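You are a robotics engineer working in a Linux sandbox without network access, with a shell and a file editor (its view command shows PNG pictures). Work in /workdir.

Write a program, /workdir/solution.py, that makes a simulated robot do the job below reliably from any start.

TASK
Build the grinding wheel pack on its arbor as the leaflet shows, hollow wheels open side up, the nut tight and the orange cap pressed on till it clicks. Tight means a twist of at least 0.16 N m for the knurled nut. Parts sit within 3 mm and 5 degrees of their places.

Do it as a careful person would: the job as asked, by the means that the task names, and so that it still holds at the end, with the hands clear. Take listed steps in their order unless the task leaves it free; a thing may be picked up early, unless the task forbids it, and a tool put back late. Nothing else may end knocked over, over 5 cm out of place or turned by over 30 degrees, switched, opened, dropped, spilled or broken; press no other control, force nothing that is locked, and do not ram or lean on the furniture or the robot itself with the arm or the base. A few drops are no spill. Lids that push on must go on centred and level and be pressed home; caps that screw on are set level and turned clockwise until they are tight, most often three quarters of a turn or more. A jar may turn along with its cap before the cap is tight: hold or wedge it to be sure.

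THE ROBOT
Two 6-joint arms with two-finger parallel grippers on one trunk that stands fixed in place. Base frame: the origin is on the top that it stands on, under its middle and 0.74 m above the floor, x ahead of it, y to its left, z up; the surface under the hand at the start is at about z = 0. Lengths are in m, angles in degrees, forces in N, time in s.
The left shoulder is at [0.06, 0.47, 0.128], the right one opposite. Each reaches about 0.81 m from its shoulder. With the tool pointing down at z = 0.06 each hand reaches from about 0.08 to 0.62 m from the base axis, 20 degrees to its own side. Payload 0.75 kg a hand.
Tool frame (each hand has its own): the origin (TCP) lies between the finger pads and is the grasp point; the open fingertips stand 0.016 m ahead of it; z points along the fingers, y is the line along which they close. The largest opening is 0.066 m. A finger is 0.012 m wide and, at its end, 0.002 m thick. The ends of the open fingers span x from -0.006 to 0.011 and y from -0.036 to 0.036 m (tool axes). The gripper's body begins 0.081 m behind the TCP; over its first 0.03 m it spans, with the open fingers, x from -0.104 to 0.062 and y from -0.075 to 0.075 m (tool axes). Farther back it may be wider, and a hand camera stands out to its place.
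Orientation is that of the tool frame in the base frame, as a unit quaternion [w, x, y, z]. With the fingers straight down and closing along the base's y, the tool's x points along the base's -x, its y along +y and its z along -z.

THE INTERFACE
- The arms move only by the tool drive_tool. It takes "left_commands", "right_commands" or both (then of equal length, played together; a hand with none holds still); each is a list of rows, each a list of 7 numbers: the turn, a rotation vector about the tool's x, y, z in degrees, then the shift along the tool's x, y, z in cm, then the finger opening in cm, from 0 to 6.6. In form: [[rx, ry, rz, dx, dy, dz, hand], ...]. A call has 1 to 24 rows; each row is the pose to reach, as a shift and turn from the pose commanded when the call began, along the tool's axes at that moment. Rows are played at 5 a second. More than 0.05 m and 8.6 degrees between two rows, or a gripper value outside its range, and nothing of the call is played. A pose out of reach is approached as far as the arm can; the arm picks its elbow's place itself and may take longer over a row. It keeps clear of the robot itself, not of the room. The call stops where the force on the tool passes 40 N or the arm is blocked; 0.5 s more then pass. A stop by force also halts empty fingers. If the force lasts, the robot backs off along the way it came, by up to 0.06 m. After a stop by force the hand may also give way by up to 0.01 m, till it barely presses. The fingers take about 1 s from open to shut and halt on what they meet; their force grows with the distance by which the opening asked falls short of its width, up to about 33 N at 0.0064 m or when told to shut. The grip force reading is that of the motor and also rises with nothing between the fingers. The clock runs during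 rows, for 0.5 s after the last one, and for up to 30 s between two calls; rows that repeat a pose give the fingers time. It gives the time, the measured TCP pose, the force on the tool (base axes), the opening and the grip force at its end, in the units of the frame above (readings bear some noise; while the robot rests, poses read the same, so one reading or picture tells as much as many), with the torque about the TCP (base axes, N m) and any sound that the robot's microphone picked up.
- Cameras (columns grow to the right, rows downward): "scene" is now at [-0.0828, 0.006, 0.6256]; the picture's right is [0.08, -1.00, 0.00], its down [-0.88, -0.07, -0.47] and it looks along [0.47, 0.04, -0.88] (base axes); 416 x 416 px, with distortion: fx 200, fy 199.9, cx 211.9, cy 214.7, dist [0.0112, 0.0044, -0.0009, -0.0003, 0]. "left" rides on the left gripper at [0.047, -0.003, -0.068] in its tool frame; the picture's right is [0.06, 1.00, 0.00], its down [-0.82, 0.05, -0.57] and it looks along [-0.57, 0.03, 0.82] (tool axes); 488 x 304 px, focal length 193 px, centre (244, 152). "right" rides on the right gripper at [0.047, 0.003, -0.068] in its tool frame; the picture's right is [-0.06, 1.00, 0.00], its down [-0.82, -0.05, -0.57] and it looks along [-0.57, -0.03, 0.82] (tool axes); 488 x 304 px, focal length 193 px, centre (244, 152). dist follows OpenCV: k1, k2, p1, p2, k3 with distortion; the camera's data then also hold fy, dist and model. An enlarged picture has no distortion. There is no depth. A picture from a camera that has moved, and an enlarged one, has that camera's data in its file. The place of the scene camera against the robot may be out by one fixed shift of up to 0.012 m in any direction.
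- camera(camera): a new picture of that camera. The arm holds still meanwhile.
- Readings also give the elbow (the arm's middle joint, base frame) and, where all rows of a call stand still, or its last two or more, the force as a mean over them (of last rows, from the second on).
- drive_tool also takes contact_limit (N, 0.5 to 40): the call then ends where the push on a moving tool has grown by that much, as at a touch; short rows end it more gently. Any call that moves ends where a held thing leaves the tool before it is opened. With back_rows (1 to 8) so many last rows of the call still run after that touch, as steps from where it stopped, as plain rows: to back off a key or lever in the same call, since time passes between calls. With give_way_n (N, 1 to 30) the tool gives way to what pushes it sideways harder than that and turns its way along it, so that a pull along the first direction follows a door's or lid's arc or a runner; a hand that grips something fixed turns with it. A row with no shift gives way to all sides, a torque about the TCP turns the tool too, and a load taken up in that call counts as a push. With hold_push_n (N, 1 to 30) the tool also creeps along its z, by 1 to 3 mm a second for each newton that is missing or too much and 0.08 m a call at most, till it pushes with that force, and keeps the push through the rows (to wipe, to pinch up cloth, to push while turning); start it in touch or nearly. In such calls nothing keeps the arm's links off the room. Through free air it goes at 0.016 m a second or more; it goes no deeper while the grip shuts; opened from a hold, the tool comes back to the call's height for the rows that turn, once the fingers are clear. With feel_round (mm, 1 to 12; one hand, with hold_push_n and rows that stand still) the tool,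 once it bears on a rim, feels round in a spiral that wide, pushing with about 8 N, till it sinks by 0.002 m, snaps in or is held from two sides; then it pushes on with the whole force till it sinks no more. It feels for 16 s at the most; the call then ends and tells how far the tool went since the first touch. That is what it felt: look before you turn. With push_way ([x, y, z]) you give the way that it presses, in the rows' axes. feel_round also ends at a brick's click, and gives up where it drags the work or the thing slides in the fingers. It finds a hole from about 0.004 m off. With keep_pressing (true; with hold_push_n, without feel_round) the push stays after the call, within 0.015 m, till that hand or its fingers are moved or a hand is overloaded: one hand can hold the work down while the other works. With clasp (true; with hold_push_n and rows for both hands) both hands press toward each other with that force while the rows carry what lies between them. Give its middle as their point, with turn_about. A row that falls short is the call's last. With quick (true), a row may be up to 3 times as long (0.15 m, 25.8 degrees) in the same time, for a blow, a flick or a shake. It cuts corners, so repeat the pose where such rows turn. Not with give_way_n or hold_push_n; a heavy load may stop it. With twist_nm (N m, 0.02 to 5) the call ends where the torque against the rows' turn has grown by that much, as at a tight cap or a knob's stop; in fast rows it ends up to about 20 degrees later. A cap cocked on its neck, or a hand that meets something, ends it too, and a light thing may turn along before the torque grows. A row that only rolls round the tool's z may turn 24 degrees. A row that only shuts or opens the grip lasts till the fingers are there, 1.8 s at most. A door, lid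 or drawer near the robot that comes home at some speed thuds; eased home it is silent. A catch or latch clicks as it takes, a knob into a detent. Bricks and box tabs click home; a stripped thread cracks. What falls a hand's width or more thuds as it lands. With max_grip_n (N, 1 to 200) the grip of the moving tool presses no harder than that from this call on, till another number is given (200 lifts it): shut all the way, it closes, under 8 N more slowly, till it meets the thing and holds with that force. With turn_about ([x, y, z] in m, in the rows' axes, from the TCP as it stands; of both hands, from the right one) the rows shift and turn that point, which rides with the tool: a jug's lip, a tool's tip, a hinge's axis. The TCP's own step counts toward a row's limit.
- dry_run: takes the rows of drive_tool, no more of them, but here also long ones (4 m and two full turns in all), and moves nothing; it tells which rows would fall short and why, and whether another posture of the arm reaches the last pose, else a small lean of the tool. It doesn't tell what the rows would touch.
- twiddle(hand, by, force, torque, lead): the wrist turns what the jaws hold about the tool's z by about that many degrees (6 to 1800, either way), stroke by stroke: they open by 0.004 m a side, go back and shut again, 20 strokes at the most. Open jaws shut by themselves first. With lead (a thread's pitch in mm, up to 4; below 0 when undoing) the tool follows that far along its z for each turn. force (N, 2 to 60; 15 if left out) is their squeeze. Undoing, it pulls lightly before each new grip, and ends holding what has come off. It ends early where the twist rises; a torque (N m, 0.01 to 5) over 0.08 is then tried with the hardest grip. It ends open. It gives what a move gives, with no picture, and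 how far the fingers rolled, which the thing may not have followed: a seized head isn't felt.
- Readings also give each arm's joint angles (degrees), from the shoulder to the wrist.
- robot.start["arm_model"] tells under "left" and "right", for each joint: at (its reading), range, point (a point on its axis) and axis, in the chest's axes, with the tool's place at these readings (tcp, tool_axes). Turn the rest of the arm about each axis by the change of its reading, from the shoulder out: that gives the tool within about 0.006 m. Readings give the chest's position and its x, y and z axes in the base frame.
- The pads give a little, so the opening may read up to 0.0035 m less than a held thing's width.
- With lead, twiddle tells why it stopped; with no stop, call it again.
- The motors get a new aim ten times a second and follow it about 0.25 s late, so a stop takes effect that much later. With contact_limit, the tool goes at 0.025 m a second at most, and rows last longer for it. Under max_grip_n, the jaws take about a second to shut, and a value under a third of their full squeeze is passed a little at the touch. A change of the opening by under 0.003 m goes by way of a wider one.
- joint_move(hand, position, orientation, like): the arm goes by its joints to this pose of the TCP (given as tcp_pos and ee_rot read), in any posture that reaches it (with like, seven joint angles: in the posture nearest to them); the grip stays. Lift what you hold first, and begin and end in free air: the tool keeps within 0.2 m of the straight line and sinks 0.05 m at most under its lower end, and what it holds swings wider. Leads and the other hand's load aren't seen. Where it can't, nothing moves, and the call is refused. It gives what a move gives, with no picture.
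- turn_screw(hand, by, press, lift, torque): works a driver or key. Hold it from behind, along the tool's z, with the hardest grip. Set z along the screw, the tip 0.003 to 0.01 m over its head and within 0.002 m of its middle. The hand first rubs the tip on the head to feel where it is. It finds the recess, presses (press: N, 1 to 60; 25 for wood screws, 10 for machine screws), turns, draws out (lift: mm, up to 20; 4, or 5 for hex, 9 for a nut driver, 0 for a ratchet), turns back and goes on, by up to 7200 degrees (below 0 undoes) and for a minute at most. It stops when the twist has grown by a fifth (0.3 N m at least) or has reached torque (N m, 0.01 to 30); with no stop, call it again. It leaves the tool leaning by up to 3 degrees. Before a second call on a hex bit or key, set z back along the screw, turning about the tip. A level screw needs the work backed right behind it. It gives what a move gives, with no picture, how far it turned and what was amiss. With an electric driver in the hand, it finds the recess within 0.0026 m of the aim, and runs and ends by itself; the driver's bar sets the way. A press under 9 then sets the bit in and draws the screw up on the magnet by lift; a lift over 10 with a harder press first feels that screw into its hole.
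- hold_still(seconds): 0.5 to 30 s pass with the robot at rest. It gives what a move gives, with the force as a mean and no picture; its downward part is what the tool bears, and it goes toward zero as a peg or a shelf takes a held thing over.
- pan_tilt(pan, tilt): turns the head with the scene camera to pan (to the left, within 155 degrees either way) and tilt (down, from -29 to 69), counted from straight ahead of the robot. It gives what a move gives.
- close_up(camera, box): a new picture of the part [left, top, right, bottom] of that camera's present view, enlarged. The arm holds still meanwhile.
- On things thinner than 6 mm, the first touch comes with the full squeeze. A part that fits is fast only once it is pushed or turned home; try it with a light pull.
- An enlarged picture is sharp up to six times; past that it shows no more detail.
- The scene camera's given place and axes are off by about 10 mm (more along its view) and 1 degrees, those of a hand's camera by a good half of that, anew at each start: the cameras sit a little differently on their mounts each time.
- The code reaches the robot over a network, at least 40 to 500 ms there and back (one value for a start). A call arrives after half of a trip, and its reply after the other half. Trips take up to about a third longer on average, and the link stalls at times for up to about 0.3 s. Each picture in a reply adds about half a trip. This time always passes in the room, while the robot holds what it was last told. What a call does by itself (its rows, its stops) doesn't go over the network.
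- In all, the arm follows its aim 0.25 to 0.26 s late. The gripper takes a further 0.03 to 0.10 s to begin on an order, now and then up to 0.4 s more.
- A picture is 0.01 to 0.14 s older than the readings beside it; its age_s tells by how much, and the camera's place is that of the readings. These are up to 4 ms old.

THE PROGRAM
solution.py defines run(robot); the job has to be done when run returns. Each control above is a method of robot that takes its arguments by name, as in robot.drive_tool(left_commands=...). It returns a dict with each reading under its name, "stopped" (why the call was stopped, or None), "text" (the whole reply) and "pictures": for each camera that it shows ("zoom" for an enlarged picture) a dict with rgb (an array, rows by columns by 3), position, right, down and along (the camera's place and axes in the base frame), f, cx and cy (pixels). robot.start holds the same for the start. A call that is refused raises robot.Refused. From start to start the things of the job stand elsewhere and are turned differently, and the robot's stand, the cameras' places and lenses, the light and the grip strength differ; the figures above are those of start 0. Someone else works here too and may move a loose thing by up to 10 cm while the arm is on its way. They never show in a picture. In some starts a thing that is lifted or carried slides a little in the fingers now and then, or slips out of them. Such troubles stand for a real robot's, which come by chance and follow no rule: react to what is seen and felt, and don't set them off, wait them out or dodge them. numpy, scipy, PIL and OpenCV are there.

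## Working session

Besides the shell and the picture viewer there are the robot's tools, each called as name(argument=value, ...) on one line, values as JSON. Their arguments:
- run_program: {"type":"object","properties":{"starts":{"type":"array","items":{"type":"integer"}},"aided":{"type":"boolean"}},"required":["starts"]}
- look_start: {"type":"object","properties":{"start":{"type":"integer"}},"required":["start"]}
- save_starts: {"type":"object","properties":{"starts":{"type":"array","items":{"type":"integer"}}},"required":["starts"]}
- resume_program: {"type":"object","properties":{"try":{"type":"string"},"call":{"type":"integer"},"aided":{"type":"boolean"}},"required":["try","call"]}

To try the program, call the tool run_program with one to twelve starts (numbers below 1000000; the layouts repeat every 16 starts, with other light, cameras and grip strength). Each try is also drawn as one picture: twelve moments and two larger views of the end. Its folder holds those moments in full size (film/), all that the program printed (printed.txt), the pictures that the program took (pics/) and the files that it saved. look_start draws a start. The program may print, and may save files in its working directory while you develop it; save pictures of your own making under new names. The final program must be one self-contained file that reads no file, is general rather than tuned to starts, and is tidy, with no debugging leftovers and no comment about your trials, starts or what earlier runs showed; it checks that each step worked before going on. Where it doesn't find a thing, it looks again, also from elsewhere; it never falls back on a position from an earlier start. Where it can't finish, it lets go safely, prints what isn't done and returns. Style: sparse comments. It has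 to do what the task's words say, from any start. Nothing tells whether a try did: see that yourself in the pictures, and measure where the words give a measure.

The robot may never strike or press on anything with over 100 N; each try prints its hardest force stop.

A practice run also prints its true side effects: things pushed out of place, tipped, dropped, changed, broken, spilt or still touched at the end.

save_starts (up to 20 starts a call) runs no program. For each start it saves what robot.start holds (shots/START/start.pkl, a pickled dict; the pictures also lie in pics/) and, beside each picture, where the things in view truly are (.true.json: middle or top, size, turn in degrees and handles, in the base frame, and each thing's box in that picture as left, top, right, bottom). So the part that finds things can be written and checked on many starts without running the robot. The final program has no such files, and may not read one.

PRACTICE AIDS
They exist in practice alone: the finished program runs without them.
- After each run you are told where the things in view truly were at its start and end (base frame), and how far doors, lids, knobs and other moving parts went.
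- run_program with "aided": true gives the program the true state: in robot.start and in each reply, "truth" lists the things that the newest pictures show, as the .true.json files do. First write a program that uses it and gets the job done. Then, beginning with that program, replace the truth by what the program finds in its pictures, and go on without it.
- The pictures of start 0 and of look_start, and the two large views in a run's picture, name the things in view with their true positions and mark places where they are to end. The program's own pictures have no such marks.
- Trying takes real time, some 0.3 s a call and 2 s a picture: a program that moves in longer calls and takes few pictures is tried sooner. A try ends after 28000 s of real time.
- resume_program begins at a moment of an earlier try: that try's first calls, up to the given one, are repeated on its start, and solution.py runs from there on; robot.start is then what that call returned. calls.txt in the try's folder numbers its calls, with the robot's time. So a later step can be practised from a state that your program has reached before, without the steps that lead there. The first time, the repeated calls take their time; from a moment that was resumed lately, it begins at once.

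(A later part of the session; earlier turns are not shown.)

```bash
cd /workdir; cat dev/a_geo.py dev/b_fit.py
```

```text
from functools import lru_cache

import cv2
import numpy as np
from scipy.optimize import least_squares
from scipy.spatial.transform import Rotation

MM = 0.001
X, Y, Z = np.eye(3)
DOWN = np.diag([-1.0, 1.0, -1.0])
norm = np.linalg.norm


def unit(v):
    return v / (norm(v, axis=-1, keepdims=True) + 1e-12)


def turn(degrees):
    return Rotation.from_rotvec(np.radians(degrees)).as_matrix()


def turn_of(R):
    return np.degrees(Rotation.from_matrix(R).as_rotvec())


def angle(a, b):
    return np.degrees(np.arccos(np.clip(unit(a) @ unit(b), -1, 1)))


def swing(a, b):
    """The least rotation that takes direction a to direction b."""
    axis = np.cross(a, b)
    if norm(axis) < 1e-9:
        axis = np.cross(a, X if abs(a[0]) < 0.9 else Y)
    return turn(unit(axis) * angle(a, b))


class Pose:
    def __init__(self, R=np.eye(3), p=np.zeros(3)):
        self.R, self.p = np.array(R, float), np.array(p, float)

    def __matmul__(self, other):
        return Pose(self.R @ other.R, self(other.p))

    def __call__(self, points):
        return np.asarray(points) @ self.R.T + self.p

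    @property
    def inv(self):
        return Pose(self.R.T, -self.p @ self.R)

    @property
    def z(self):
        return self.R[:, 2]

    def shifted(self, by):
        return Pose(self.R, self.p + by)

    def turned(self, R, about=None):
        about = self.p if about is None else about
        return Pose(R @ self.R, about + R @ (self.p - about))


def upright(p, axis=Z):
    return Pose(swing(Z, axis), p)
from a_geo import *  # DEV


COLOURS = {  # ranges of hue, saturation and value
    "green": ((115, 165), (0.3, 1), (0.15, 1)), "blue": ((208, 235), (0.5, 1), (0.15, 1)),
    "red": ((-12, 11), (0.5, 1), (0.12, 1)), "orange": ((11, 26), (0.58, 1), (0.3, 1)),
    "yellow": ((35, 58), (0.45, 1), (0.15, 1)), "wood": ((21, 35), (0.25, 0.62), (0.2, 0.9)),
    "black": ((-20, 340), (0, 0.35), (0, 0.28)), "steel": ((-20, 340), (0, 0.25), (0.25, 1))}


def sample(image, uv):
    flat = np.float32(uv.reshape(-1, 2) - 0.5)
    rows = len(flat) // 1000 + 1
    grid = np.resize(flat, (rows, 1000, 2))
    out = cv2.remap(image, grid, None, cv2.INTER_LINEAR, borderMode=cv2.BORDER_CONSTANT)
    return out.reshape(rows * 1000, -1)[:len(flat)].reshape(*uv.shape[:-1], out.size // (rows * 1000))


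class View:
    """A picture with its camera's pose, and the edges in it."""

    def __init__(self, picture, pose):
        self.rgb, self.pose, self.f = picture["rgb"], pose, picture["f"]
        self.centre = np.array([picture["cx"], picture["cy"]], float)
        self.size = np.array(self.rgb.shape[1::-1])
        self.free = np.ones(self.rgb.shape[:2], np.float32)
        self.image = cv2.GaussianBlur(np.float32(self.rgb) / 255, (0, 0), 1.0)
        tone = np.sqrt(self.image + 0.01)
        gx, gy = (cv2.Sobel(tone, cv2.CV_32F, *d) / 8 for d in ((1, 0), (0, 1)))
        self.tensor = np.dstack([(gx * gx).sum(2), (gx * gy).sum(2), (gy * gy).sum(2)])
        self.strength = np.sqrt(self.tensor[..., 0] + self.tensor[..., 2])
        self.floor = 3 * np.median(self.strength) + 0.004
        self.fields, self.tints = {}, {}

    def tint(self, colour):
        """The pixels of a colour."""
        if colour not in self.tints:
            hue, saturation, value = cv2.split(cv2.cvtColor(self.image, cv2.COLOR_RGB2HSV))
            ranges = zip(((hue + 20) % 360 - 20, saturation, value), COLOURS[colour])
            self.tints[colour] = np.float32(np.all([(c >= low) & (c <= high) for c, (low, high) in ranges], 0))
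        return self.tints[colour]

    def silhouette(self, points, margin=0):
        mask = np.zeros(self.free.shape, np.uint8)
        hull = cv2.convexHull(np.int32(np.clip(self.project(points), -5000, 5000)))
        cv2.fillPoly(mask, [hull], 1)
        return cv2.polylines(mask, [hull], True, 1, 2 * int(margin) + 1) > 0

    def project(self, points):
        local = (points - self.pose.p) @ self.pose.R
        return self.f * local[..., :2] / np.maximum(local[..., 2:], 5 * MM) + self.centre

    def ray(self, uv):
        flat = (np.asarray(uv, float) - self.centre) / self.f
        return unit(np.concatenate([flat, np.ones_like(flat[..., :1])], -1) @ self.pose.R.T)

    def on_level(self, uv, height):
        ray = self.ray(uv)
        return self.pose.p + ray * (height - self.pose.p[2]) / ray[..., 2:]

    def pixel_size(self, point):
        return max((point - self.pose.p) @ self.pose.z, 5 * MM) / self.f

    def lines(self, points, tangents):
        """Where edge points fall in the picture, and their normals there."""
        uv = self.project(points)
        along = unit(self.project(points + 0.1 * MM * tangents) - uv)
        return uv, along[..., ::-1] * [1, -1]

    def field(self, blur):
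        """Thin edges as doubled-angle vectors, spread by so many pixels."""
        if blur not in self.fields:
            a, b = self.tensor[..., 0] - self.tensor[..., 2], 2 * self.tensor[..., 1]
            way = np.arctan2(b, a) / 2
            step = np.dstack([np.cos(way), np.sin(way)])
            grid = np.dstack(np.meshgrid(*map(np.arange, self.size))) + 0.5
            beside = np.maximum(sample(self.strength, grid + step), sample(self.strength, grid - step))
            power = self.strength ** 2
            gain = (self.strength >= beside[..., 0]) / (power + self.floor ** 2)
            thin = np.float32(np.dstack([a * gain, b * gain]))
            self.fields[blur] = cv2.GaussianBlur(thin, (0, 0), blur) * np.float32(2.5 * blur)
        return self.fields[blur]

    def support(self, uv, normal, blur):
        field = sample(self.field(blur), uv)
        nx, ny = normal[..., 0], normal[..., 1]
        return np.clip(field[..., 0] * (nx * nx - ny * ny) + field[..., 1] * 2 * nx * ny, -0.3, 1)

    def nearest_edges(self, uv, normal, spread):
        """For each point the offset along its normal to the likeliest edge, and a weight."""
        offsets = np.arange(-np.ceil(2.5 * spread) - 1, np.ceil(2.5 * spread) + 1.1, 1.0)
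        t = sample(self.tensor, uv[:, None] + offsets[:, None] * normal[:, None])
        nx, ny = normal[:, :1], normal[:, 1:]
        across = t[..., 0] * nx * nx + 2 * t[..., 1] * nx * ny + t[..., 2] * ny * ny
        g = np.sqrt(np.maximum(across, 0))
        left, mid, right = g[:, :-2], g[:, 1:-1], g[:, 2:]
        peak = (mid > left) & (mid >= right) & (across > 0.7 * (t[..., 0] + t[..., 2]))[:, 1:-1]
        at = offsets[1:-1] + 0.5 * (left - right) / np.minimum(left - 2 * mid + right, -1e-9) * peak
        weight = peak * mid ** 2 / (mid ** 2 + self.floor ** 2) * np.exp(-0.5 * (at / spread) ** 2)
        best = np.arange(len(uv)), weight.argmax(1)
        return at[best], weight[best] * sample(self.free, uv)[:, 0]


def thinned(points, tangents, eye):
    """Leaves out the edge points that fall on others as seen from the eye."""
    across = swing(Z, eye)[:, :2]
    flat, ahead = (unit(p - eye) @ across * norm(eye) / MM for p in (points, points + 0.1 * MM * tangents))
    along, apart = unit(ahead - flat), flat[:, None] - flat
    near = (abs((apart * along).sum(2)) < 1.4) & (abs((apart * along[:, ::-1] * [1, -1]).sum(2)) < 0.5)
    kept = np.zeros(len(points), bool)
    for i in range(len(points)):
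        kept[i] = not (near[i] & kept).any()
    return points[kept], tangents[kept]


class Shape:
    """Bodies of revolution on one axis, each an outline of (radius, height) in mm."""
    CELL, RIM = 0.25, 30

    def __init__(self, *outlines, faint=()):
        self.outlines = [np.array(o, float) for o in outlines]
        corners = np.vstack(self.outlines)
        self.radius, self.low, self.high = corners[:, 0].max(), corners[:, 1].min(), corners[:, 1].max()
        self.circles = np.array([c for c in np.unique(corners, axis=0) if c[0] > 0 and tuple(c) not in faint])
        solid = np.zeros((int((self.high - self.low + 2 * self.RIM) / self.CELL), int((self.radius + self.RIM) / self.CELL)), np.uint8)
        for outline in self.outlines:
            cv2.fillPoly(solid, [np.int32(np.round((outline - [0, self.low - self.RIM]) / self.CELL))], 1)
        self.solid = cv2.erode(solid, np.ones((3, 3), np.uint8)) > 0
        self.gaps = cv2.distanceTransform(1 - solid, cv2.DIST_L2, 5) * self.CELL * MM
        self.cache = {}

    def cells(self, points):
        """The cells of the section that points (in mm) fall in, and how far beyond its border they lie."""
        row = (points[..., 2] - self.low + self.RIM) / self.CELL + 0.5
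        col = np.hypot(points[..., 0], points[..., 1]) / self.CELL + 0.5
        cell = np.clip(row, 0, self.solid.shape[0] - 1), np.minimum(col, self.solid.shape[1] - 1)
        return (cell[0].astype(int), cell[1].astype(int)), np.hypot(row - cell[0], col - cell[1]) * self.CELL

    def distance(self, points):
        cell, beyond = self.cells(points / MM)
        return self.gaps[cell] + 0.7 * beyond * MM

    def hides(self, points, eye):
        """Whether the body lies between these points and the eye, all in its own frame."""
        points, ray = points / MM, unit(eye - points)
        flat = np.maximum(ray[:, 0] ** 2 + ray[:, 1] ** 2, 1e-9)
        middle = -(points[:, :2] * ray[:, :2]).sum(1) / flat
        half = np.sqrt(np.maximum(middle ** 2 - ((points[:, :2] ** 2).sum(1) - self.radius ** 2) / flat, 0))
        ends = (np.array([[self.low], [self.high]]) - points[:, 2]) / np.where(abs(ray[:, 2]) > 1e-6, ray[:, 2], 1e-6)
        first = np.maximum(np.maximum(middle - half, ends.min(0)), 0.6)
        last = np.maximum(np.minimum(middle + half, ends.max(0)), first)
        steps = first[:, None] + (last - first)[:, None] * np.linspace(0, 1, 40) ** 1.5
        return self.solid[self.cells(points[:, None] + steps[..., None] * ray[:, None])[0]].any(1)

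    def facing(self, out, up):
        """The visible edges for an eye at (out, 0, up), in mm."""
        points, tangents = [], []
        for r, z in self.circles:
            way = np.linspace(0, 2 * np.pi, int(24 + 1.6 * r), endpoint=False)
            points.append(np.c_[r * np.cos(way), r * np.sin(way), 0 * way + z])
            tangents.append(np.c_[-np.sin(way), np.cos(way), 0 * way])
        for outline in self.outlines:
            for a, b in zip(outline, outline[1:]):
                rise = b - a
                cos = (a[0] - rise[0] * (a[1] - up) / rise[1]) / max(out, 1e-3) if abs(rise[1]) > 3 else 2
                if abs(cos) < 1 and a[0] > 0:
                    r, z = (a + np.linspace(0, 1, int(norm(rise) / 2.5) + 3)[1:-1, None] * rise).T
                    for sin in np.sqrt(1 - cos * cos) * np.array([1, -1]):
                        points.append(np.c_[r * cos, r * sin, z])
                        tangents.append(np.tile(unit(np.array([rise[0] * cos, rise[0] * sin, rise[1]])), (len(r), 1)))
        points, tangents = np.vstack(points) * MM, np.vstack(tangents)
        eye = np.array([out, 0, up]) * MM
        seen = ~self.hides(points, eye)
        return thinned(points[seen], tangents[seen], eye)

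    def edges(self, eye):
        """The visible edge points and their tangents, in the shape's own frame."""
        out, reach = np.hypot(eye[0], eye[1]), norm(eye)
        key = round(np.degrees(np.arctan2(out, eye[2])) / 2), round(np.log(reach) * 8)
        if key not in self.cache:
            lean, reach = np.radians(2 * key[0]), np.exp(key[1] / 8) / MM
            self.cache[key] = self.facing(reach * np.sin(lean), reach * np.cos(lean))
        R = turn(Z * np.degrees(np.arctan2(eye[1], eye[0])))
        points, tangents = self.cache[key]
        return points @ R.T, tangents @ R.T


def visible(view, shape, pose, screen=None):
    points, tangents = shape.edges(pose.inv(view.pose.p))
    if screen:
        body, place = screen
        seen = ~body.hides((place.inv @ pose)(points), place.inv(view.pose.p))
        points, tangents = points[seen], tangents[seen]
    return points, tangents


def match(view, shape, pose, screen=None, blur=1.0):
    """The share of the shape's edges that the picture shows, and the share that it could show."""
    points, tangents = visible(view, shape, pose, screen)
    uv, normal = view.lines(pose(points), tangents @ pose.R.T)
    free = sample(view.free, uv)[:, 0]
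    return (view.support(uv, normal, blur) * free).sum() / max(free.sum(), 10), free.sum() / max(len(free), 1)


def refine(view, shape, pose, spreads, slack=(20 * MM, 20), screen=None, prior=None):
    """Draws the pose onto the picture's edges; slack (m, degrees; alike or for each axis) ties it to the prior."""
    prior = prior or pose
    stiff = 3 / np.r_[slack[0] * np.ones(3), np.radians(slack[1]) * np.ones(3)]
    for spread in spreads:
        points, tangents = visible(view, shape, pose, screen)
        world = pose(points)
        uv, normal = view.lines(world, tangents @ pose.R.T)
        offset, weight = view.nearest_edges(uv, normal, spread)
        local = (world - view.pose.p) @ view.pose.R
        slope = np.c_[normal, -(normal * local[:, :2]).sum(1) / local[:, 2]] * view.f / local[:, 2:] @ view.pose.R.T
        rows = np.c_[slope, np.cross(world - pose.p, slope)]
        away = np.r_[prior.p - pose.p, np.radians(turn_of(prior.R @ pose.R.T))]
        weight = weight / spread ** 2
        step = np.linalg.solve(rows.T @ (rows * weight[:, None]) + np.diag(stiff ** 2),
                               rows.T @ (weight * offset) + stiff ** 2 * away)
        pose = Pose(turn(np.degrees(step[3:])) @ pose.R, pose.p + step[:3])
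    return pose


def scan(view, shape, pose, shifts, blur, screen=None):
    """The edge support of the pose under each of these shifts."""
    points, tangents = visible(view, shape, pose, screen)
    skip = max(1, len(points) // 130)
    world = pose(points[::skip])
    _, normal = view.lines(world, tangents[::skip] @ pose.R.T)
    return view.support(view.project(world + shifts[:, None]), normal, blur).mean(1)


def shifts_round(view, point, reach, step, depths=(0,)):
    ray = unit(point - view.pose.p)
    across = swing(Z, ray)[:, :2]
    line = np.arange(-round(reach / step), round(reach / step) + 1) * step
    flat = np.stack(np.meshgrid(line, line), -1).reshape(-1, 2)
    flat = flat[norm(flat, axis=1) <= reach * 1.05]
    return np.vstack([flat @ across.T + ray * depth for depth in depths])


def locate(view, shape, pose, reach, depth, slack=(20 * MM, 20), screen=None):
    """Seeks the shape within reach of a pose and fits it."""
    shifts = shifts_round(view, pose.p, reach, max(3 * view.pixel_size(pose.p), reach / 14),
                          np.linspace(-depth, depth, 2 * int(np.ceil(depth / (4 * MM))) + 1))
    start = pose.shifted(shifts[scan(view, shape, pose, shifts, 3, screen).argmax()])
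    return refine(view, shape, start, [5, 4, 3, 2, 2, 1.5, 1, 1], slack, screen)
```

```bash
cd /workdir; cat dev/c_models.py dev/d_arm.py
```

```text
from b_fit import *  # DEV


class Fingers:
    """The outline of both fingertips at an opening, in the tool frame."""
    LINES = [((8.4, 0, 16), (-1.4, 0, 16), 10, 0.15, 0.85),
             ((-1.4, 0, 16), (-16.1, 4.1, -24), 24, 0.05, 1),
             ((8.4, 1.85, 16), (12.4, 10.75, -4), 20, 0.08, 1)]

    def __init__(self, opening):
        points, tangents = [], []
        for side in (1, -1):
            for a, b, count, first, last in self.LINES:
                a, b = ((np.array(end) * MM + Y * opening / 2) * [1, side, 1] for end in (a, b))
                points.append(a + (b - a) * np.linspace(first, last, count)[:, None])
                tangents.append(np.tile(unit(b - a), (count, 1)))
        self.outline = np.vstack(points), np.vstack(tangents)

    def edges(self, eye):
        return self.outline


def finger_points(opening, side):
    sections = np.array([(-72, -31, 28, 4, 28), (-52, -26, 26, 4, 28), (-24, -16.1, 16.4, 3, 20), (16, -1.4, 8.4, 0, 1.9)])
    z = np.array([16, 12, 8, 3, -3, -10, -17, -24, -33, -42, -52, -62, -72])
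    x0, x1, y0, y1 = (np.interp(z, sections[:, 0], column) for column in sections.T[1:])
    points = np.vstack([np.c_[x, y, z] for x in (x0, (x0 + x1) / 2, x1) for y in (y0, y1)])
    return (points * MM + Y * opening / 2) * [1, side, 1]


def circle(radius, count):
    way = np.linspace(0, 2 * np.pi, count, endpoint=False)
    return np.c_[np.cos(way), np.sin(way), 0 * way] * radius


class Frame:
    """A closed run of straight edges, by its corners in mm."""

    def __init__(self, *corners):
        self.corners = np.array(corners) * MM
        sides = np.roll(self.corners, -1, 0) - self.corners
        along = np.linspace(0.03, 0.97, 60)[:, None, None]
        self.outline = (self.corners + along * sides).swapaxes(0, 1).reshape(-1, 3), unit(sides).repeat(60, 0)

    def edges(self, eye):
        return self.outline


BOARD = Frame((75, 115, 10), (75, -115, 10), (-75, -115, 10), (-75, 115, 10))
LEAFLET = Frame((0, 210, 2), (0, -210, 2), (152, -210, 265), (152, 210, 265))
PEGS = np.array([(x, y, 18) for x in (-40, 40) for y in (-80, 0, 80)]) * MM


def ring(radius, height, bore=10.25, marks=()):
    top = [(bore, height / 2 - 1)] + [(r, height / 2) for r in (bore + 1, *marks, radius)]
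    return top + [(r, -z) for r, z in top[::-1]] + top[:1]


def bowl(height, floor, base, band):
    low, high = -height / 2, height / 2
    return [(10.25, low + 1), (10.25, low + 7), (11.25, low + 8), (floor, low + 8), (24.75, high), (28, high),
            (28, high - band), (base, low), (11.25, low), (10.25, low + 1)]


class Part:
    def __init__(self, name, outline, colour, hollow=False):
        self.name, self.outline, self.colour, self.hollow = name, np.array(outline, float), colour, hollow
        self.shape = Shape(outline)
        self.radius, self.height = self.shape.radius * MM, 2 * self.shape.high * MM
        self.rise = 8 * MM if hollow else self.height
        rim = [self.outline[self.outline[:, 1] * side > -0.1] for side in (1, -1)]
        rim = np.unique([c for half in rim for c in half if c[0] >= 0.7 * self.shape.radius], axis=0)
        self.hull = np.vstack([circle(r, 16) + Z * z for r, z in rim]) * MM


POINTED = [(10.25, 4), (11.25, 5), (21.5, 5), (23.5, 5), (28, 0), (23.5, -5), (21.5, -5), (11.25, -5), (10.25, -4),
           (10.25, 4)]
SPACER = Part("short spacer", ring(15, 10), "steel")
NUT = Part("knurled nut", ring(15, 20, 8.25), "steel")
CAP = Part("orange cap", [(0, 8), (9, 8), (11, 6), (11, -8), (8, -8), (8, 5), (0, 5)], "orange", True)
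PACK = [Part("back flange", ring(21, 9), "black"),
        Part("flat wheel", ring(27, 10, marks=[21.5]), "green"),
        SPACER,
        Part("pointed wheel", POINTED, "yellow"),
        Part("long spacer", ring(15, 19), "yellow"),
        Part("dish wheel", bowl(14, 17.5, 20, 2), "blue", True),
        SPACER,
        Part("cup wheel", bowl(20, 18, 22, 3.5), "red", True),
        Part("clamp collar", ring(16.5, 9), "black"),
        NUT, CAP]
PEG = Part("peg", [(0, 8), (6, 8), (6, 3), (13.3, 3), (13.3, -3), (0, -3)], "steel")
SEAT, SHOULDER, TIP = 44 * MM, 134 * MM, 168 * MM


def seat_of(step):
    return SEAT + sum(part.rise for part in PACK[:step])


class Arbor(Shape):
    """The arbor on its foot plate, with so many parts of the pack on it."""
    OUTLINE = [(0, 10), (32, 10), (32, 26), (19, 26), (19, 30.7), (22.2, 30.7), (22.2, 36), (17, 36), (17, 38.7),
               (22.2, 38.7), (22.2, 44), (10, 44), (10, 131.7), (8, 134.2), (8, 166), (6.25, 167.8), (0, 167.8)]

    def __init__(self, steps=0):
        stack = [part.outline + [0, (seat_of(i) + part.height / 2) / MM] for i, part in enumerate(PACK[:steps])]
        super().__init__(self.OUTLINE, *stack, faint=[(32, 26), (19, 26), (19, 30.7), (17, 36), (17, 38.7)])

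    @staticmethod
    @lru_cache(None)
    def after(steps):
        return Arbor(steps)

    def edges(self, eye):
        points, tangents = [], []
        along = np.linspace(-0.92, 0.92, 24)[:, None]
        for out, way, half, length in ((X, Y, 45, 50), (-X, Y, 45, 50), (Y, X, 50, 45), (-Y, X, 50, 45)):
            points.append(out * half + way * length * along + Z * (0.4 if eye @ out / MM > half + 3 else 8.2))
            tangents.append(way + 0 * along)
        spokes = circle(1, 10)
        for screw in ((36, 41), (36, -41), (-36, 41), (-36, -41)):
            for radius, height in ((2.15, 12.1), (4.55, 10.6)):
                points.append(spokes * radius + [*screw, height])
                tangents.append(np.cross(Z, spokes))
        points, tangents = np.vstack(points) * MM, np.vstack(tangents)
        seen = ~self.hides(points, eye)
        body = super().edges(eye)
        return np.vstack([body[0], points[seen]]), np.vstack([body[1], tangents[seen]])
from c_models import *  # DEV
from dbg import note, shot, keep  # DEV

OPEN = 0.066


class Trouble(Exception):
    pass


def camera_pose(picture):
    axes = np.array([picture["right"], picture["down"], picture["along"]]).T
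    return Pose(Rotation.from_matrix(axes).as_matrix(), picture["position"])


def facing_down(yaw, lean=0):
    return turn(Z * yaw) @ DOWN @ turn(-Y * lean)


def enlarged(robot, camera, lens, local, radius):
    """A close-up of what lies within the radius of a point in the camera's frame."""
    size = np.array(lens["rgb"].shape[1::-1])
    depth = max(local[2], 0.02)
    half = size / 2 * np.clip(2 * lens["f"] * radius / depth / size[1], 1 / 6, 1)
    middle = np.clip(lens["f"] * local[:2] / depth + [lens["cx"], lens["cy"]], half, size - half)
    box = [int(round(v)) for v in (*(middle - half), *(middle + half))]
    return robot.close_up(camera=camera, box=box)["pictures"]["zoom"]


class Arm:
    """One arm with its hand and camera. Poses are true ones: the readings less the joints' offsets."""
    JOINTS = [0, 1, 3, 4, 5, 6]

    def __init__(self, robot, side):
        self.robot, self.side, self.sign = robot, side, 1 if side == "left" else -1
        model = robot.start["arm_model"][side]
        chest = Pose(np.array(robot.start["chest axes"]).T, robot.start["chest position"])
        self.rest, self.limits = np.array(model["at"])[self.JOINTS], np.array(model["range"])[self.JOINTS]
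        self.points = chest(np.array(model["point"])[self.JOINTS])
        self.axes = unit(np.array(model["axis"])[self.JOINTS] @ chest.R.T)
        self.rest_tool = chest @ Pose(Rotation.from_matrix(np.array(model["tool_axes"]).T).as_matrix(), model["tcp"])
        self.shoulder = self.points[1]
        self.offsets, self.slack, self.aim, self.load = np.zeros(6), np.zeros(6), OPEN, None
        self.read(robot.start)
        self.lens = robot.start["pictures"][side]
        self.mount = self.stated_mount = self.pose.inv @ camera_pose(self.lens)

    def chain(self, joints):
        """The tool's pose at these joint angles, the Jacobian, and the joints' places."""
        link, points, axes = Pose(), [], []
        for R, point, axis in zip(turn(self.axes * (joints - self.rest)[:, None]), self.points, self.axes):
            points.append(link(point))
            axes.append(link.R @ axis)
            link = link @ Pose(R, point - R @ point)
        tool = link @ self.rest_tool
        return tool, np.vstack([np.cross(axes, tool.p - points).T, np.transpose(axes)]), points

    def heading(self, point):
        return np.degrees(np.arctan2(*(point - self.shoulder)[1::-1]))

    def solve(self, pose, joints=None):
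        """The joint angles for a pose, near the given ones or else with the elbow up; None out of reach."""
        if joints is None:
            heading = self.heading(pose.p - 0.2 * pose.z)
            yaw = np.degrees(np.arctan2(-pose.R[0, 1], pose.R[1, 1]))
            joints = np.array([-self.sign * heading, 0, 90, 0, 80, self.sign * ((yaw - heading + 180) % 360 - 180)])
        for _ in range(25):
            tool, jacobian, _ = self.chain(joints)
            miss = np.r_[pose.p - tool.p, np.radians(turn_of(pose.R @ tool.R.T))]
            if abs(miss).max() < 2e-5:
                return joints
            step = np.degrees(np.linalg.solve(jacobian.T @ jacobian + 1e-6 * np.eye(6), jacobian.T @ miss))
            joints = joints + step * min(1, 20 / abs(step).max())
        return None

    def reach(self, pose):
        """The joint angles for a pose that lies well within the arm's range, else None."""
        if norm(pose.p - 0.2 * pose.z - self.shoulder) < 0.59:
            joints = self.solve(pose)
            if joints is not None and self.allows(joints):
                return joints

    def allows(self, joints):
        inside = abs(joints - self.limits.mean(1)) < np.ptp(self.limits, axis=1) / 2 - 7
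        return inside.all() and joints[2] > 28 and abs(joints[3]) < 100 and joints[4] > 14

    @staticmethod
    def strain(joints):
        """How awkward a posture is."""
        return (0.15 * max(55 - joints[2], 0) + 0.15 * max(joints[2] - 142, 0) + 0.15 * max(35 - joints[4], 0)
                + 0.015 * abs(joints[3]) + 0.008 * abs(joints[5]))

    def read(self, reply):
        self.reply = reply
        w, x, y, z = reply[self.side + "_ee_rot"]
        self.joints = np.array(reply[self.side + "_joint angles"])[self.JOINTS]
        self.note_pose(Pose(Rotation.from_quat([x, y, z, w]).as_matrix(), reply[self.side + "_tcp_pos"]))
        self.opening = reply[self.side + "_opening"]
        self.force, self.torque = np.array(reply[self.side + "_ft_force"]), np.array(reply[self.side + "_ft_torque"])

    def note_pose(self, stated):
        joints = self.solve(stated, self.joints)
        self.joints = self.joints if joints is None else joints

    @property
    def pose(self):
        return self.chain(self.posture)[0]

    @property
    def posture(self):
        return self.joints + self.offsets

    def play(self):
        """Half of the band in which each joint sticks, in degrees."""
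        return np.array([0.27, 1.5 * norm((self.pose.p - self.shoulder)[:2]), 0.5, 0.15, 0.2, 0.15])

    def drive(self, poses, **options):
        rows = [[*map(float, turn_of(pose.R)), *map(float, pose.p * 100), float(self.aim * 100)] for pose in poses]
        self.read(self.robot.drive_tool(**{self.side + "_commands": rows}, **options))
        return self.reply["stopped"]

    def follow(self, path, **options):
        """Drives through these poses, leading each joint by its play. Tells why it stopped, if it did."""
        path = list(path)
        while path:
            play, before, slack = self.play(), self.joints, self.slack
            origin = self.chain(before + slack)[0].inv
            joints, turning, rows = before, before, [Pose()]
            while path and len(rows) < 21:
                joints = self.solve(path.pop(0), joints + self.offsets)
                if joints is None:
                    raise Trouble("a pose is out of reach")
                joints = joints - self.offsets
                moves = abs(joints - turning) > 0.08
                slack = np.where(moves, np.sign(joints - turning) * play, slack)
                turning = np.where(moves, joints, turning)
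                rows += between(rows[-1], origin @ self.chain(joints + slack)[0], 0.047, 8)
            stopped = self.drive(rows[1:], **options)
            self.slack = np.clip(slack + (0 if stopped else joints - self.joints), -play, play)
            moved = (abs(self.joints - before) > 0.15) & ((self.joints - before) * slack > 0)
            self.slack = np.where(moved, slack, self.slack)
            if stopped:
                note('   stopped', stopped[:90])  # DEV
                return stopped

    def move(self, target, step=0.025, **options):
        """A straight move."""
        return self.follow(between(self.pose, target, step, 5, eased), **options)

    def arc(self, first, last):
        """The postures of an even swing between two."""
        way = norm(self.chain(first)[0].p - self.chain(last)[0].p)
        return [first + (last - first) * s for s in eased(max(way / 0.03, abs(last - first).max() / 6))]

    def settle(self, target, across=1 * MM, along=2 * MM, tries=5, way=Z):
        """Moves until the tool is within these distances of the target, across and along the way."""
        for left in range(tries, -1, -1):
            miss = self.pose.p - target.p
            if norm(np.cross(miss, way)) < across and abs(miss @ way) < along \
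                    and norm(turn_of(self.pose.R @ target.R.T)) < 1.2:
                return True
            if not left or self.move(target):
                return False
            note('   settle', (self.pose.p - target.p) / MM, turn_of(self.pose.R @ target.R.T), self.force)  # DEV

    def fingers(self, opening, **options):
        self.aim = min(opening, OPEN)
        self.drive([Pose()] * 2, **options)

    def snap(self, picture):
        self.note_pose(camera_pose(picture) @ self.stated_mount.inv)
        tool = self.pose
        view = View(picture, tool @ self.mount)
        for side in (1, -1):
            points = finger_points(self.opening, side)
            for near, far in ((16, -3), (-3, -24), (-24, -42)):
                view.free[view.silhouette(tool(points[(points[:, 2] < (near + 1) * MM) & (points[:, 2] > (far - 1) * MM)]), 3)] = 0
        return view

    def look(self, point, radius):
        return self.snap(enlarged(self.robot, self.side, self.lens, (self.pose @ self.mount).inv(point), radius))

    def find_mount(self):
        """Finds how the camera truly sits, from the fingertips in its picture."""
        picture = enlarged(self.robot, self.side, self.lens, Z * 0.09, 0.042)
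        view, fingers = View(picture, self.stated_mount), Fingers(self.opening)
        light = np.clip((view.image.max(2) - 0.2) / 0.15, 0, 1)
        outline = View(dict(picture, rgb=np.uint8(np.dstack([light] * 3) * 200 + 30)), view.pose)
        shifts = shifts_round(view, Z * 16 * MM, 22 * MM, 1.5 * MM, np.arange(-22, 23, 2) * MM)
        seen = Pose(p=shifts[scan(outline, fingers, Pose(), shifts, view.f / 96).argmax()])
        seen = refine(outline, fingers, seen, [4, 3, 2, 2], (20 * MM, 0.5))
        seen = refine(view, fingers, seen, [1.5, 1, 1, 1], (20 * MM, 2), prior=Pose())
        self.mount = self.first_mount = seen.inv @ self.stated_mount
        note('mount', self.side, seen.p / MM, turn_of(seen.R), match(view, fingers, seen)[0])  # DEV
        return match(view, fingers, seen)[0] > 0.6


def eased(steps):
    """Shares of a way of so many steps, with a gentle start and end."""
    if steps <= 2:
        return np.linspace(0, 1, int(np.ceil(max(steps, 1))) + 1)[1:]
    speed = np.r_[0.5, np.ones(int(np.ceil(steps)) - 1), 0.5]
    return np.cumsum(speed) / speed.sum()


def between(start, end, step, degrees, spacing=lambda steps: np.linspace(0, 1, int(steps) + 2)[1:]):
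    spin = turn_of(end.R @ start.R.T)
    shares = spacing(max(norm(end.p - start.p) / step, norm(spin) / degrees))
    return [Pose(turn(spin * s) @ start.R, start.p + (end.p - start.p) * s) for s in shares]


def calibrate(arms, sightings, arbor, yaw):
    """Fits the joints' offsets and the arbor's place to the hands' sightings of the arbor."""
    spread = np.tile([0.6, 0.7, 0.7, 1.5, 1.5, 3, 0.5, 0.5, 0.5, 0.5, 0.5, 0.5], 2)

    def unpack(values):
        for arm, own in zip(arms, values[3:].reshape(2, 12)):
            arm.offsets, arm.mount = own[:6], Pose(turn(own[6:9]), own[9:] * MM) @ arm.first_mount
        return Pose(turn(Z * values[2]), [values[0] * MM, values[1] * MM, 0])

    def misfit(values):
        place, misses = unpack(values), [values[3:] / spread, [(values[2] - yaw) / 0.3]]
        for arm, joints, seen in sightings:
            seen = arm.chain(joints + arm.offsets)[0] @ arm.mount @ seen
            misses += [(seen(Z * 0.1) - place(Z * 0.1)) / (0.6 * MM), turn_of(seen.R @ place.R.T) / 0.25]
        return np.concatenate(misses)

    fit = least_squares(misfit, np.r_[arbor.p[:2] / MM, yaw, np.zeros(24)], loss="soft_l1", max_nfev=25)
    note('calibrated', fit.x[:3], fit.x[3:15], fit.x[15:], 'worst', abs(fit.fun[25:]).max())  # DEV
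    return unpack(fit.x)


class Head:
    def __init__(self, robot):
        self.robot, self.lens, self.error = robot, robot.start["pictures"]["scene"], Pose()

    def look(self, point, radius):
        picture = enlarged(self.robot, "scene", self.lens, (self.error @ camera_pose(self.lens)).inv(point), radius)
        return View(picture, self.error @ camera_pose(picture))
```

```bash
cd /workdir; cat dev/h_job.py dev/dbg.py
```

```text
from g_plan import *  # DEV

TILES = grid([0.0, 0.22, 0.44], [0.39, 0.13, -0.13, -0.39], [0.01])


class Job:
    def __init__(self, robot):
        self.robot, self.room, self.step = robot, Room(), 0
        self.arms, self.head = [Arm(robot, side) for side in ("left", "right")], Head(robot)
        self.plan = Planner(self.room, self.arms)
        self.away, self.doubted = list(self.arms), []

    # Moving about

    def travel(self, arm, goal):
        if goal is None:
            raise Trouble("a pose is out of reach")
        for other in self.away[:]:
            if other is not arm and self.room.arbor:
                self.park(other)
        if arm not in self.away:
            self.away.append(arm)
        if arm.follow(arm.chain(joints)[0] for joints in self.plan.route(arm, goal)):
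            raise Trouble("the arm was stopped on its way")

    def park(self, arm):
        if arm in self.away:
            self.travel(arm, arm.reach(Pose(facing_down(0), [0.27, arm.sign * 0.46, 0.22])))
            self.away.remove(arm)

    def withdraw(self, arm, distance=0.05, skip=None):
        """Draws the hand back the way that keeps it clearest of things."""
        start, options = arm.pose, []
        for way in (Z, unit(Z - start.z), -start.z):
            joints = [arm.solve(start.shifted(way * distance * share), arm.posture) for share in (0.15, 0.3, 0.5, 0.75, 1)]
            if joints[-1] is not None and joints[-1][2] > 15:
                gaps = [min(self.room.gaps(arm, j, arm.opening, arm.load, skip)) for j in joints]
                options.append((np.minimum(gaps, 6 * MM).sum() + 0.01 * gaps[-1], start.shifted(way * distance)))
        if not options:
            return self.withdraw(arm, 0.7 * distance, skip)
        return arm.move(max(options, key=lambda option: option[0])[1])

    # Finding things

    def set_up(self):
        """Finds the arbor and tunes the cameras and arms on it."""
        for arm in self.arms:
            self.park(arm)
            if not any(arm.find_mount() for _ in range(2)):
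                raise Trouble("a hand camera doesn't show its fingers")
        shape = self.room.stack
        view = self.head.look(np.array([0.22, 0, 0.03]), 0.19)
        shifts = grid(np.arange(-0.06, 0.06, 0.003), np.arange(-0.14, 0.14, 0.003), [-0.03, 0, 0.03])
        for guess in search(view, shape, [Pose(p=[x, 0, 0]) for x in (0.12, 0.22, 0.32)], shifts, 2):
            view = self.head.look(guess(Z * 0.07), 0.1)
            score, seen = find_arbor(view, shape, guess, 0.012, 0.03, 0, 40)
            note('scene arbor', score, seen.p / MM, turn_of(seen.R))  # DEV
            if score > 0.45:
                break
        else:
            raise Trouble("the arbor isn't to be seen")
        yaw, sightings = turn_of(seen.R)[2], []
        self.room.arbor = Pose(turn(Z * yaw), view.on_level(view.project(seen.p), 0))
        for arm in self.arms:
            count, heading = 0, arm.heading(self.room.arbor.p)
            for roll, lean, short in ((0, 0, 0.05), (60, 25, 0), (-60, 5, 0.02), (0, 30, 0.02), (30, 10, 0.06), (-30, 20, 0.03)):
                point = self.room.arbor(Z * 0.225) - turn(Z * heading) @ X * short
                postures = (arm.reach(Pose(facing_down(heading, lean + more) @ turn(Z * roll), point)) for more in range(0, 25, 5))
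                self.travel(arm, next((joints for joints in postures if joints is not None), None))
                view = arm.look(self.room.arbor(Z * 0.09), 0.075)
                score, pose = find_arbor(view, shape, self.room.arbor, *((0.02, 0.008, 0, 0) if count else (0.035, 0.016, 4, 4)))
                note('  sighting', arm.side, score, pose.p / MM, turn_of(pose.R)); shot('arbor', view, (shape, pose))  # DEV
                if score > 0.52:
                    sightings.append((arm, arm.joints, view.pose.inv @ pose))
                    self.room.arbor = calibrate(self.arms, sightings, self.room.arbor, yaw)
                    count += 1
                if count == 3:
                    break
            if count < 2:
                raise Trouble("a hand camera doesn't show the arbor")
        self.head.error = self.room.arbor @ seen.inv
        self.survey()

    def survey(self):
        """Looks over the whole table with the head."""
        for arm in self.arms:
            self.park(arm)
        room, view = self.room, self.head.look(np.array([0.3, 0, 0.06]), 0.46)
        room.leaflet = find_leaflet(view)
        room.boards = find_boards(view)
        room.pegs = [peg for board in room.boards for peg in board(PEGS) if sample(view.tint("wood"), view.project(peg[None])) < 0.5]
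        note('leaflet', room.leaflet.p / MM, match(view, LEAFLET, room.leaflet)[0], 'boards', [b.p / MM for b in room.boards], len(room.pegs))  # DEV
        views = [room.blank(self.head.look(point, 0.16)) for point in TILES]
        room.things = []
        self.take_note(find_parts(views, PACK[self.step:]))

    def take_note(self, fits):
        room = self.room
        for score, part, pose in fits:
            if sum(thing.part is part for thing in room.things) < PACK[self.step:].count(part) \
                    and not any(overlap(part, pose.p, thing.part, thing.pose.p) for thing in room.things) \
                    and sum(kind is part and norm(point - pose.p) < 0.015 for kind, point in self.doubted) < 2:
                room.things.append(Thing(part, pose))
                note('  found', part.name, score, pose.p / MM, angle(pose.z, Z))  # DEV

    def seek(self, parts):
        """Looks with the hands for what the head can't see: first round the arbor and the pole, then all over."""
        room = self.room
        behind = unit((room.arbor.p - camera_pose(self.head.lens).p) * [1, 1, 0])
        points = [room.arbor.p + turn(Z * way) @ behind * out for way, out in ((0, 0.07), (0, 0.14), (90, 0.07), (-90, 0.07), (180, 0.07))]
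        for point in [*points, *grid([0.0, 0.14, 0.28, 0.42], [0.08, -0.08, 0.22, -0.22, 0.36, -0.36], [0])]:
            if all(any(thing.part is part for thing in room.things) for part in parts):
                return
            spot = self.plan.vantage(point + 0.01 * Z, 0.02)
            if spot:
                self.travel(*spot)
                view = room.blank(spot[0].look(point + 0.01 * Z, 0.09))
                shot('seek', view)  # DEV
                self.take_note(find_parts([view], PACK[self.step:]))

    def find(self, part):
        def known():
            return [thing for thing in self.room.things if thing.part is part]

        if not known():
            self.survey()
        if not known():
            self.seek([part])
        if not known():
            self.doubted = []
            raise Trouble("it isn't to be seen")
        return known()[0]

    def rested(self, view, part, pose):
        """A part that lies about level on something is put exactly so."""
        height = self.room.support(pose.p) + part.height / 2
        if min(angle(pose.z, Z), angle(pose.z, -Z)) < 7 and abs(pose.p[2] - height) < 5 * MM:
            level = upright(view.on_level(view.project(pose.p), height), Z * np.sign(pose.z[2]))
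            return refine(view, part.shape, level, [2, 1.5, 1, 1], (np.array([20, 20, 0.15]) * MM, 0.2))
        return pose

    def inspect(self, arm, thing):
        """Takes a first close look at a thing and at the boards beside it."""
        part, room = thing.part, self.room
        view = arm.look(thing.pose.p, part.radius + 0.035)
        score, pose = fit_part(view, part, thing.pose.p, 0.02, 8 * MM)
        rivals = [other for other in {*PACK, PEG} if other is not part and other.colour == part.colour]
        rival = max([0] + [fit_part(view, other, pose.p, 8 * MM, 16 * MM, False)[0] for other in rivals])
        note('  inspect', part.name, score, 'rival', rival, (pose.p - thing.pose.p) / MM, angle(pose.z, Z)); shot('far', view, (part.shape, pose))  # DEV
        if score < max(FAINT, rival - 0.03):
            self.doubted.append((part, thing.pose.p))
            room.things.remove(thing)
            raise Trouble("it isn't where it was seen")
        for i, board in enumerate(room.boards):
            if box_gap(board.inv(pose.p[None]), (-75, -115, 0), (75, 115, 30))[0] < 0.03:
                room.boards[i] = refine(view, BOARD, board, [10, 6, 3, 2], (np.array([3, 3, 0.05]) * MM, [0.02, 0.02, 0.5]))
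        thing.pose = self.rested(view, part, pose)

    def track(self, arm, thing, reach):
        part = thing.part
        view = arm.look(thing.pose.p, part.radius + 0.015)
        pose = self.rested(view, part, locate(view, part.shape, thing.pose, reach, 0, (5 * MM, 6)))
        score = likeness(view, part, pose)
        note('  track', score, (pose.p - thing.pose.p) / MM, angle(pose.z, thing.pose.z)); shot('near', view, (part.shape, pose))  # DEV
        if score < 0.8 * FAINT:
            self.room.things.remove(thing)
            raise Trouble("it has gone from its place")
        thing.pose = pose

    def check_load(self, arm):
        """Makes sure of the held part, and of how it sits in the fingers. Gives the picture."""
        load, part = arm.load, arm.load.part
        if arm.opening < 0.5 * min(2 * part.radius, part.height):
            arm.load = None
            raise Trouble("it slipped out of the fingers")
        expected = arm.pose @ load.pose
        view = arm.look(expected.p - 0.01 * Z, 0.045)
        pose = refine(view, part.shape, expected, [4, 3, 2, 1.5, 1, 1], (0.6 * MM, 1))
        score = likeness(view, part, pose)
        other, moved = fit_part(view, part, expected.p, 10 * MM, 4 * MM, score < 0.45)
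        moved = refine(view, part.shape, moved, [2, 1.5, 1, 1], (5 * MM, 10))
        note('  in hand', score, (arm.pose.inv @ pose).p / MM, angle(pose.z, expected.z), 'free', other, (arm.pose.inv @ moved).p / MM, angle(moved.z, expected.z), 'was', load.pose.p / MM, arm.opening / MM)  # DEV
        if other > score + 0.05:
            score, pose = other, moved
        shot('held', view, (part.shape, pose))  # DEV
        load.pose = arm.pose.inv @ pose
        return view, score

    # Handling parts

    def pick(self, thing, step):
        """Lifts a thing; gives the arm that holds it."""
        part, arm = thing.part, None
        for _ in range(4):
            choice = self.plan.grasp(thing, step, arm)
            if not choice:
                if arm:
                    raise Trouble("the fingers can't get at it")
                spot = self.plan.vantage(thing.pose.p, part.radius)
                if not spot:
                    raise Trouble("the hands can't get at it")
                arm = spot[0]
                self.travel(*spot)
            else:
                cost, chosen, grip = choice
                standoff = backed(grip, STANDOFF)
                note('  grasp', cost, chosen.side, 'lean', angle(grip.z, -Z), angle(grip.z, -thing.pose.z), chosen.reach(grip))  # DEV
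                if chosen is arm and norm(arm.pose.p - standoff.p) < 0.025 and norm(turn_of(arm.pose.R @ grip.R.T)) < 12:
                    break
                arm = chosen
                self.travel(arm, arm.reach(standoff))
            self.inspect(arm, thing)
        else:
            raise Trouble("it gives no steady picture")
        arm.aim = spread_for(part)
        arm.move(backed(grip, 0.028))
        for reach in (10 * MM, 4 * MM):
            before = thing.pose.p
            self.track(arm, thing, reach)
            grip = grip.shifted((thing.pose.p - before) * [1, 1, 0.5])
            if reach > 5 * MM:
                arm.settle(backed(grip, 0.024), 1.5 * MM, 5 * MM, 2, grip.z)
                if arm.move(backed(grip, 2 * MM), 0.008, contact_limit=22):
                    note('   touch', (arm.pose.p - grip.p) / MM)  # DEV
        arm.settle(grip, 1.2 * MM, 1.5 * MM, 3)
        note('  at grip', (arm.pose.p - grip.p) / MM, arm.force)  # DEV
        if norm(arm.pose.p - grip.p) > 4 * MM:
            raise Trouble("the fingers don't get round it")
        arm.fingers(0)
        held = arm.pose.inv @ thing.pose
        note('  shut', arm.opening / MM, held.p / MM)  # DEV
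        if abs(arm.opening + 1.5 * MM - 2 * part.radius) > 4 * MM:
            arm.fingers(spread_for(part))
            self.room.things.remove(thing)
            raise Trouble("the fingers didn't get hold of it")
        self.room.things.remove(thing)
        arm.load = Thing(part, Pose(swing(held.z, held.z * [1, 0, 1]) @ held.R, held.p * [1, 0, 1]))
        arm.move(arm.pose.shifted(0.014 * Z))
        self.withdraw(arm, 0.03)
        self.check_load(arm)
        return arm

    def set_down(self, arm, step):
        part, tool = arm.load.part, self.plan.resting(arm, step)
        self.travel(arm, arm.reach(tool.shifted(0.04 * Z)))
        arm.move(tool.shifted(6 * MM * Z))
        arm.move(tool, 0.004, contact_limit=15)
        arm.settle(tool, 3 * MM, 1.5 * MM, 1)
        thing = Thing(part, arm.pose @ arm.load.pose)
        note('  set down', thing.pose.p / MM, angle(thing.pose.z, Z), arm.force)  # DEV
        self.let_go(arm, spread_for(part))
        self.room.things.insert(0, thing)
        self.withdraw(arm, 0.06, thing)
        self.inspect(arm, thing)

    def let_go(self, arm, opening):
        arm.fingers(opening)
        arm.load = None

    def thread_on(self, arm):
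        """Brings the held part over the arbor's tip and down, and lets it go. False if it is held too awkwardly."""
        part, room, offset = arm.load.part, self.room, np.zeros(3)
        for attempt in range(5):
            way = self.plan.mounting(arm, self.step, arm.load)
            if not way:
                return False
            if norm(arm.pose.p - way[1].p) > 0.015 or norm(turn_of(arm.pose.R @ way[1].R.T)) > 8:
                self.travel(arm, arm.reach(way[1]))
            arm.settle(way[1].shifted(offset), 2 * MM, 3 * MM, 2)
            view, score = self.check_load(arm)
            held = arm.pose @ arm.load.pose
            seen = refine(view, room.stack, room.arbor, [4, 3, 2, 1.5, 1, 1], (np.array([3, 3, 0.5]) * MM, 0.1), (part.shape, held))
            offset = (seen(Z * TIP) - room.arbor(Z * TIP)) * [1, 1, 0]
            note('  arbor offset', offset / MM, match(view, room.stack, seen, (part.shape, held))); shot('over', view, (room.stack, seen, (part.shape, held)))  # DEV
            lean = swing(held.z * np.sign(held.z[2]), Z)
            if norm(turn_of(lean)) > 8:
                continue
            top = arm.pose.turned(lean, held.p).shifted(room.arbor(Z * (TIP + part.height / 2 + 5 * MM)) + offset - held.p)
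            low = top.shifted(Z * ((way[2] @ arm.load.pose).p[2] - (top @ arm.load.pose).p[2]))
            arm.settle(top, 0.7 * MM, 2.5 * MM, 4)
            note('  over tip', (arm.pose.p - top.p) / MM, arm.force)  # DEV
            for _ in range(3):
                before = arm.pose.p
                stopped = arm.move(low, 0.008, contact_limit=18)
                note('  lowered', (arm.pose.p - low.p) / MM, arm.force, arm.opening / MM)  # DEV
                if not stopped or norm(arm.pose.p - before) < 2 * MM or arm.opening < part.radius:
                    break
            foot = (arm.pose @ arm.load.pose).p[2] - part.height / 2
            if foot < TIP - 6 * MM or arm.opening < part.radius:
                self.let_go(arm, 2 * part.radius + 5 * MM)
                return True
            arm.move(top.shifted(7 * MM * Z))
        raise Trouble("it doesn't go over the arbor's tip")

    def height_on_arbor(self, arm):
        """How well the part of this step shows on the arbor, and how far above its seat."""
        part, room = PACK[self.step], self.room
        seat = seat_of(self.step) + part.height / 2
        view = arm.look(room.arbor(Z * seat), 0.05)
        screen, fits = (room.stack, room.arbor), []
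        for height in np.arange(seat - 12 * MM, TIP + 8 * MM, 1.5 * MM):
            pose = Pose(p=room.arbor(Z * height))
            fits.append((match(view, part.shape, pose, screen, 2)[0], height))
        fits = [refine(view, part.shape, Pose(p=room.arbor(Z * height)), [3, 2, 1.5, 1, 1], (np.array([1, 1, 5]) * MM, 1), screen)
                for _, height in sorted(fits)[-4:] + [(0, seat)]]
        score, pose = max(((likeness(view, part, pose, screen), pose) for pose in fits), key=lambda fit: fit[0])
        note('  on arbor', score, (pose.p - room.arbor(Z * seat)) / MM, angle(pose.z, Z), 'at seat', likeness(view, part, fits[-1], screen)); shot('seated', view, (part.shape, pose, screen))  # DEV
        return score, pose.p[2] - seat

    def leave_arbor(self, arm):
        arm.move(arm.pose.shifted(Z * max(TIP + 0.03 - arm.pose.p[2], 0.02)))

    def fit_on(self):
        part = PACK[self.step]
        for _ in range(4):
            arm = self.pick(self.find(part), self.step)
            if self.thread_on(arm):
                self.leave_arbor(arm)
                self.height_on_arbor(arm)
                return
            self.set_down(arm, self.step)
        raise Trouble("it can't be got into a good grip")

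    def recover(self):
        for arm in self.arms:
            if arm.load and arm.opening > 5 * MM:
                self.set_down(arm, self.step)
            arm.load = None
            if arm in self.away:
                if arm.opening < 5 * MM:
                    arm.fingers(0.03)
                self.withdraw(arm)
        self.survey()

    def build(self, last=len(PACK)):
        while self.step < last:
            note('STEP', self.step, PACK[self.step].name)  # DEV
            for left in range(5, -1, -1):
                try:
                    self.fit_on()
                    break
                except Trouble as trouble:
                    note('TROUBLE', trouble)  # DEV
                    if not left:
                        raise
                    self.recover()
            self.step += 1
            self.room.stack = Arbor.after(self.step)
import pickle, sys, os, time, cv2, numpy as np
np.set_printoptions(precision=1,suppress=True,linewidth=220)
class S: f=None; n=0; calls=0; t=0; robot=None; on=True
def note(*a):
    if S.f is None: S.f=open('out.txt','w') if S.robot else sys.stdout
    print(f'[{S.calls} {S.t:.0f}s]',*[round(float(x),2) if isinstance(x,(float,np.floating)) else x for x in a],file=S.f,flush=True)
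def shot(name,view,*things):
    if not S.robot: return
    from b_fit import visible
    sc=2
    im=cv2.resize(view.rgb[...,::-1],None,fx=sc,fy=sc,interpolation=cv2.INTER_CUBIC)
    fr=cv2.resize(view.free,None,fx=sc,fy=sc); cs,_=cv2.findContours(np.uint8(fr<0.5),cv2.RETR_LIST,cv2.CHAIN_APPROX_SIMPLE); cv2.drawContours(im,cs,-1,(255,255,0),1)
    for t in things:
        shape,pose=t[:2]; p,tg=visible(view,shape,pose,t[2] if len(t)>2 else None); uv,n=view.lines(pose(p),tg@pose.R.T); s=view.support(uv,n,1.0)
        for (u,v),q in zip(uv,s):
            if abs(u)<5000 and abs(v)<5000: cv2.circle(im,(int((u*sc-0.5)*16),int((v*sc-0.5)*16)),16,(0,255,0) if q>0.3 else (255,0,255),-1,cv2.LINE_AA,4)
    os.makedirs('dbg',exist_ok=True); S.n+=1
    cv2.imwrite(f'dbg/{S.calls:04d}_{name.replace(" ","_")}.jpg',im,[1,85])
def keep(name,obj):
    if not S.robot: return
    os.makedirs('keep',exist_ok=True); pickle.dump(obj,open(f'keep/{S.calls:04d}_{name.replace(" ","_")}.pkl','wb'))
class Logged:
    def __init__(s,robot):
        s.r=robot; s.start=robot.start; s.Refused=robot.Refused; s.f=open('log.pk','wb'); pickle.dump(('start',{},robot.start),s.f); S.robot=s; S.f=None; S.calls=0; s.truth=robot.start.get('truth')
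    def __getattr__(s,name):
        def f(**k):
            r=getattr(s.r,name)(**k); S.calls+=1; S.t=r.get('time_s',S.t)
            if 'truth' in r: s.truth=r['truth']
            q=dict(r)
            if q.get('pictures'): q['pictures']={a:{k2:v for k2,v in b.items() if k2!='rgb'} for a,b in q['pictures'].items()}
            pickle.dump((name,k,q),s.f); s.f.flush()
            return r
        return f
def load(run):
    f=open(run+'/log.pk','rb'); out=[]
    try:
        while 1: out.append(pickle.load(f))
    except EOFError: return out
def save_job(job):
    st=dict(step=job.step,arbor=job.room.arbor,leaflet=job.room.leaflet,boards=job.room.boards,pegs=job.room.pegs,err=job.head.error,
            things=[(t.part.name,t.pose) for t in job.room.things],away=[a.side for a in job.away],
            arms=[dict(offsets=a.offsets,mount=a.mount,first_mount=a.first_mount,slack=a.slack,aim=a.aim,reply={k:v for k,v in a.reply.items() if k!='pictures'},joints=a.joints) for a in job.arms],calls=S.calls)
    keep('job',st); note('saved')
def load_job(robot,run):
    import glob,h_job as J
    st=pickle.load(open(sorted(glob.glob(run+'/keep/*_job.pkl'))[-1],'rb')); robot.start=load(run)[0][2]; job=J.Job(robot); r=job.room
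    job.step=st['step']; r.arbor,r.leaflet,r.boards,r.pegs,job.head.error=st['arbor'],st['leaflet'],st['boards'],st['pegs'],st['err']; r.stack=J.Arbor.after(job.step)
    r.things=[J.Thing(next(p for p in J.PACK if p.name==n),P) for n,P in st['things']]; job.away=[a for a in job.arms if a.side in st['away']]
    for a,d in zip(job.arms,st['arms']):
        for k,v in d.items(): setattr(a,k,v)
        a.read(a.reply); a.joints=d['joints']
    return job
```

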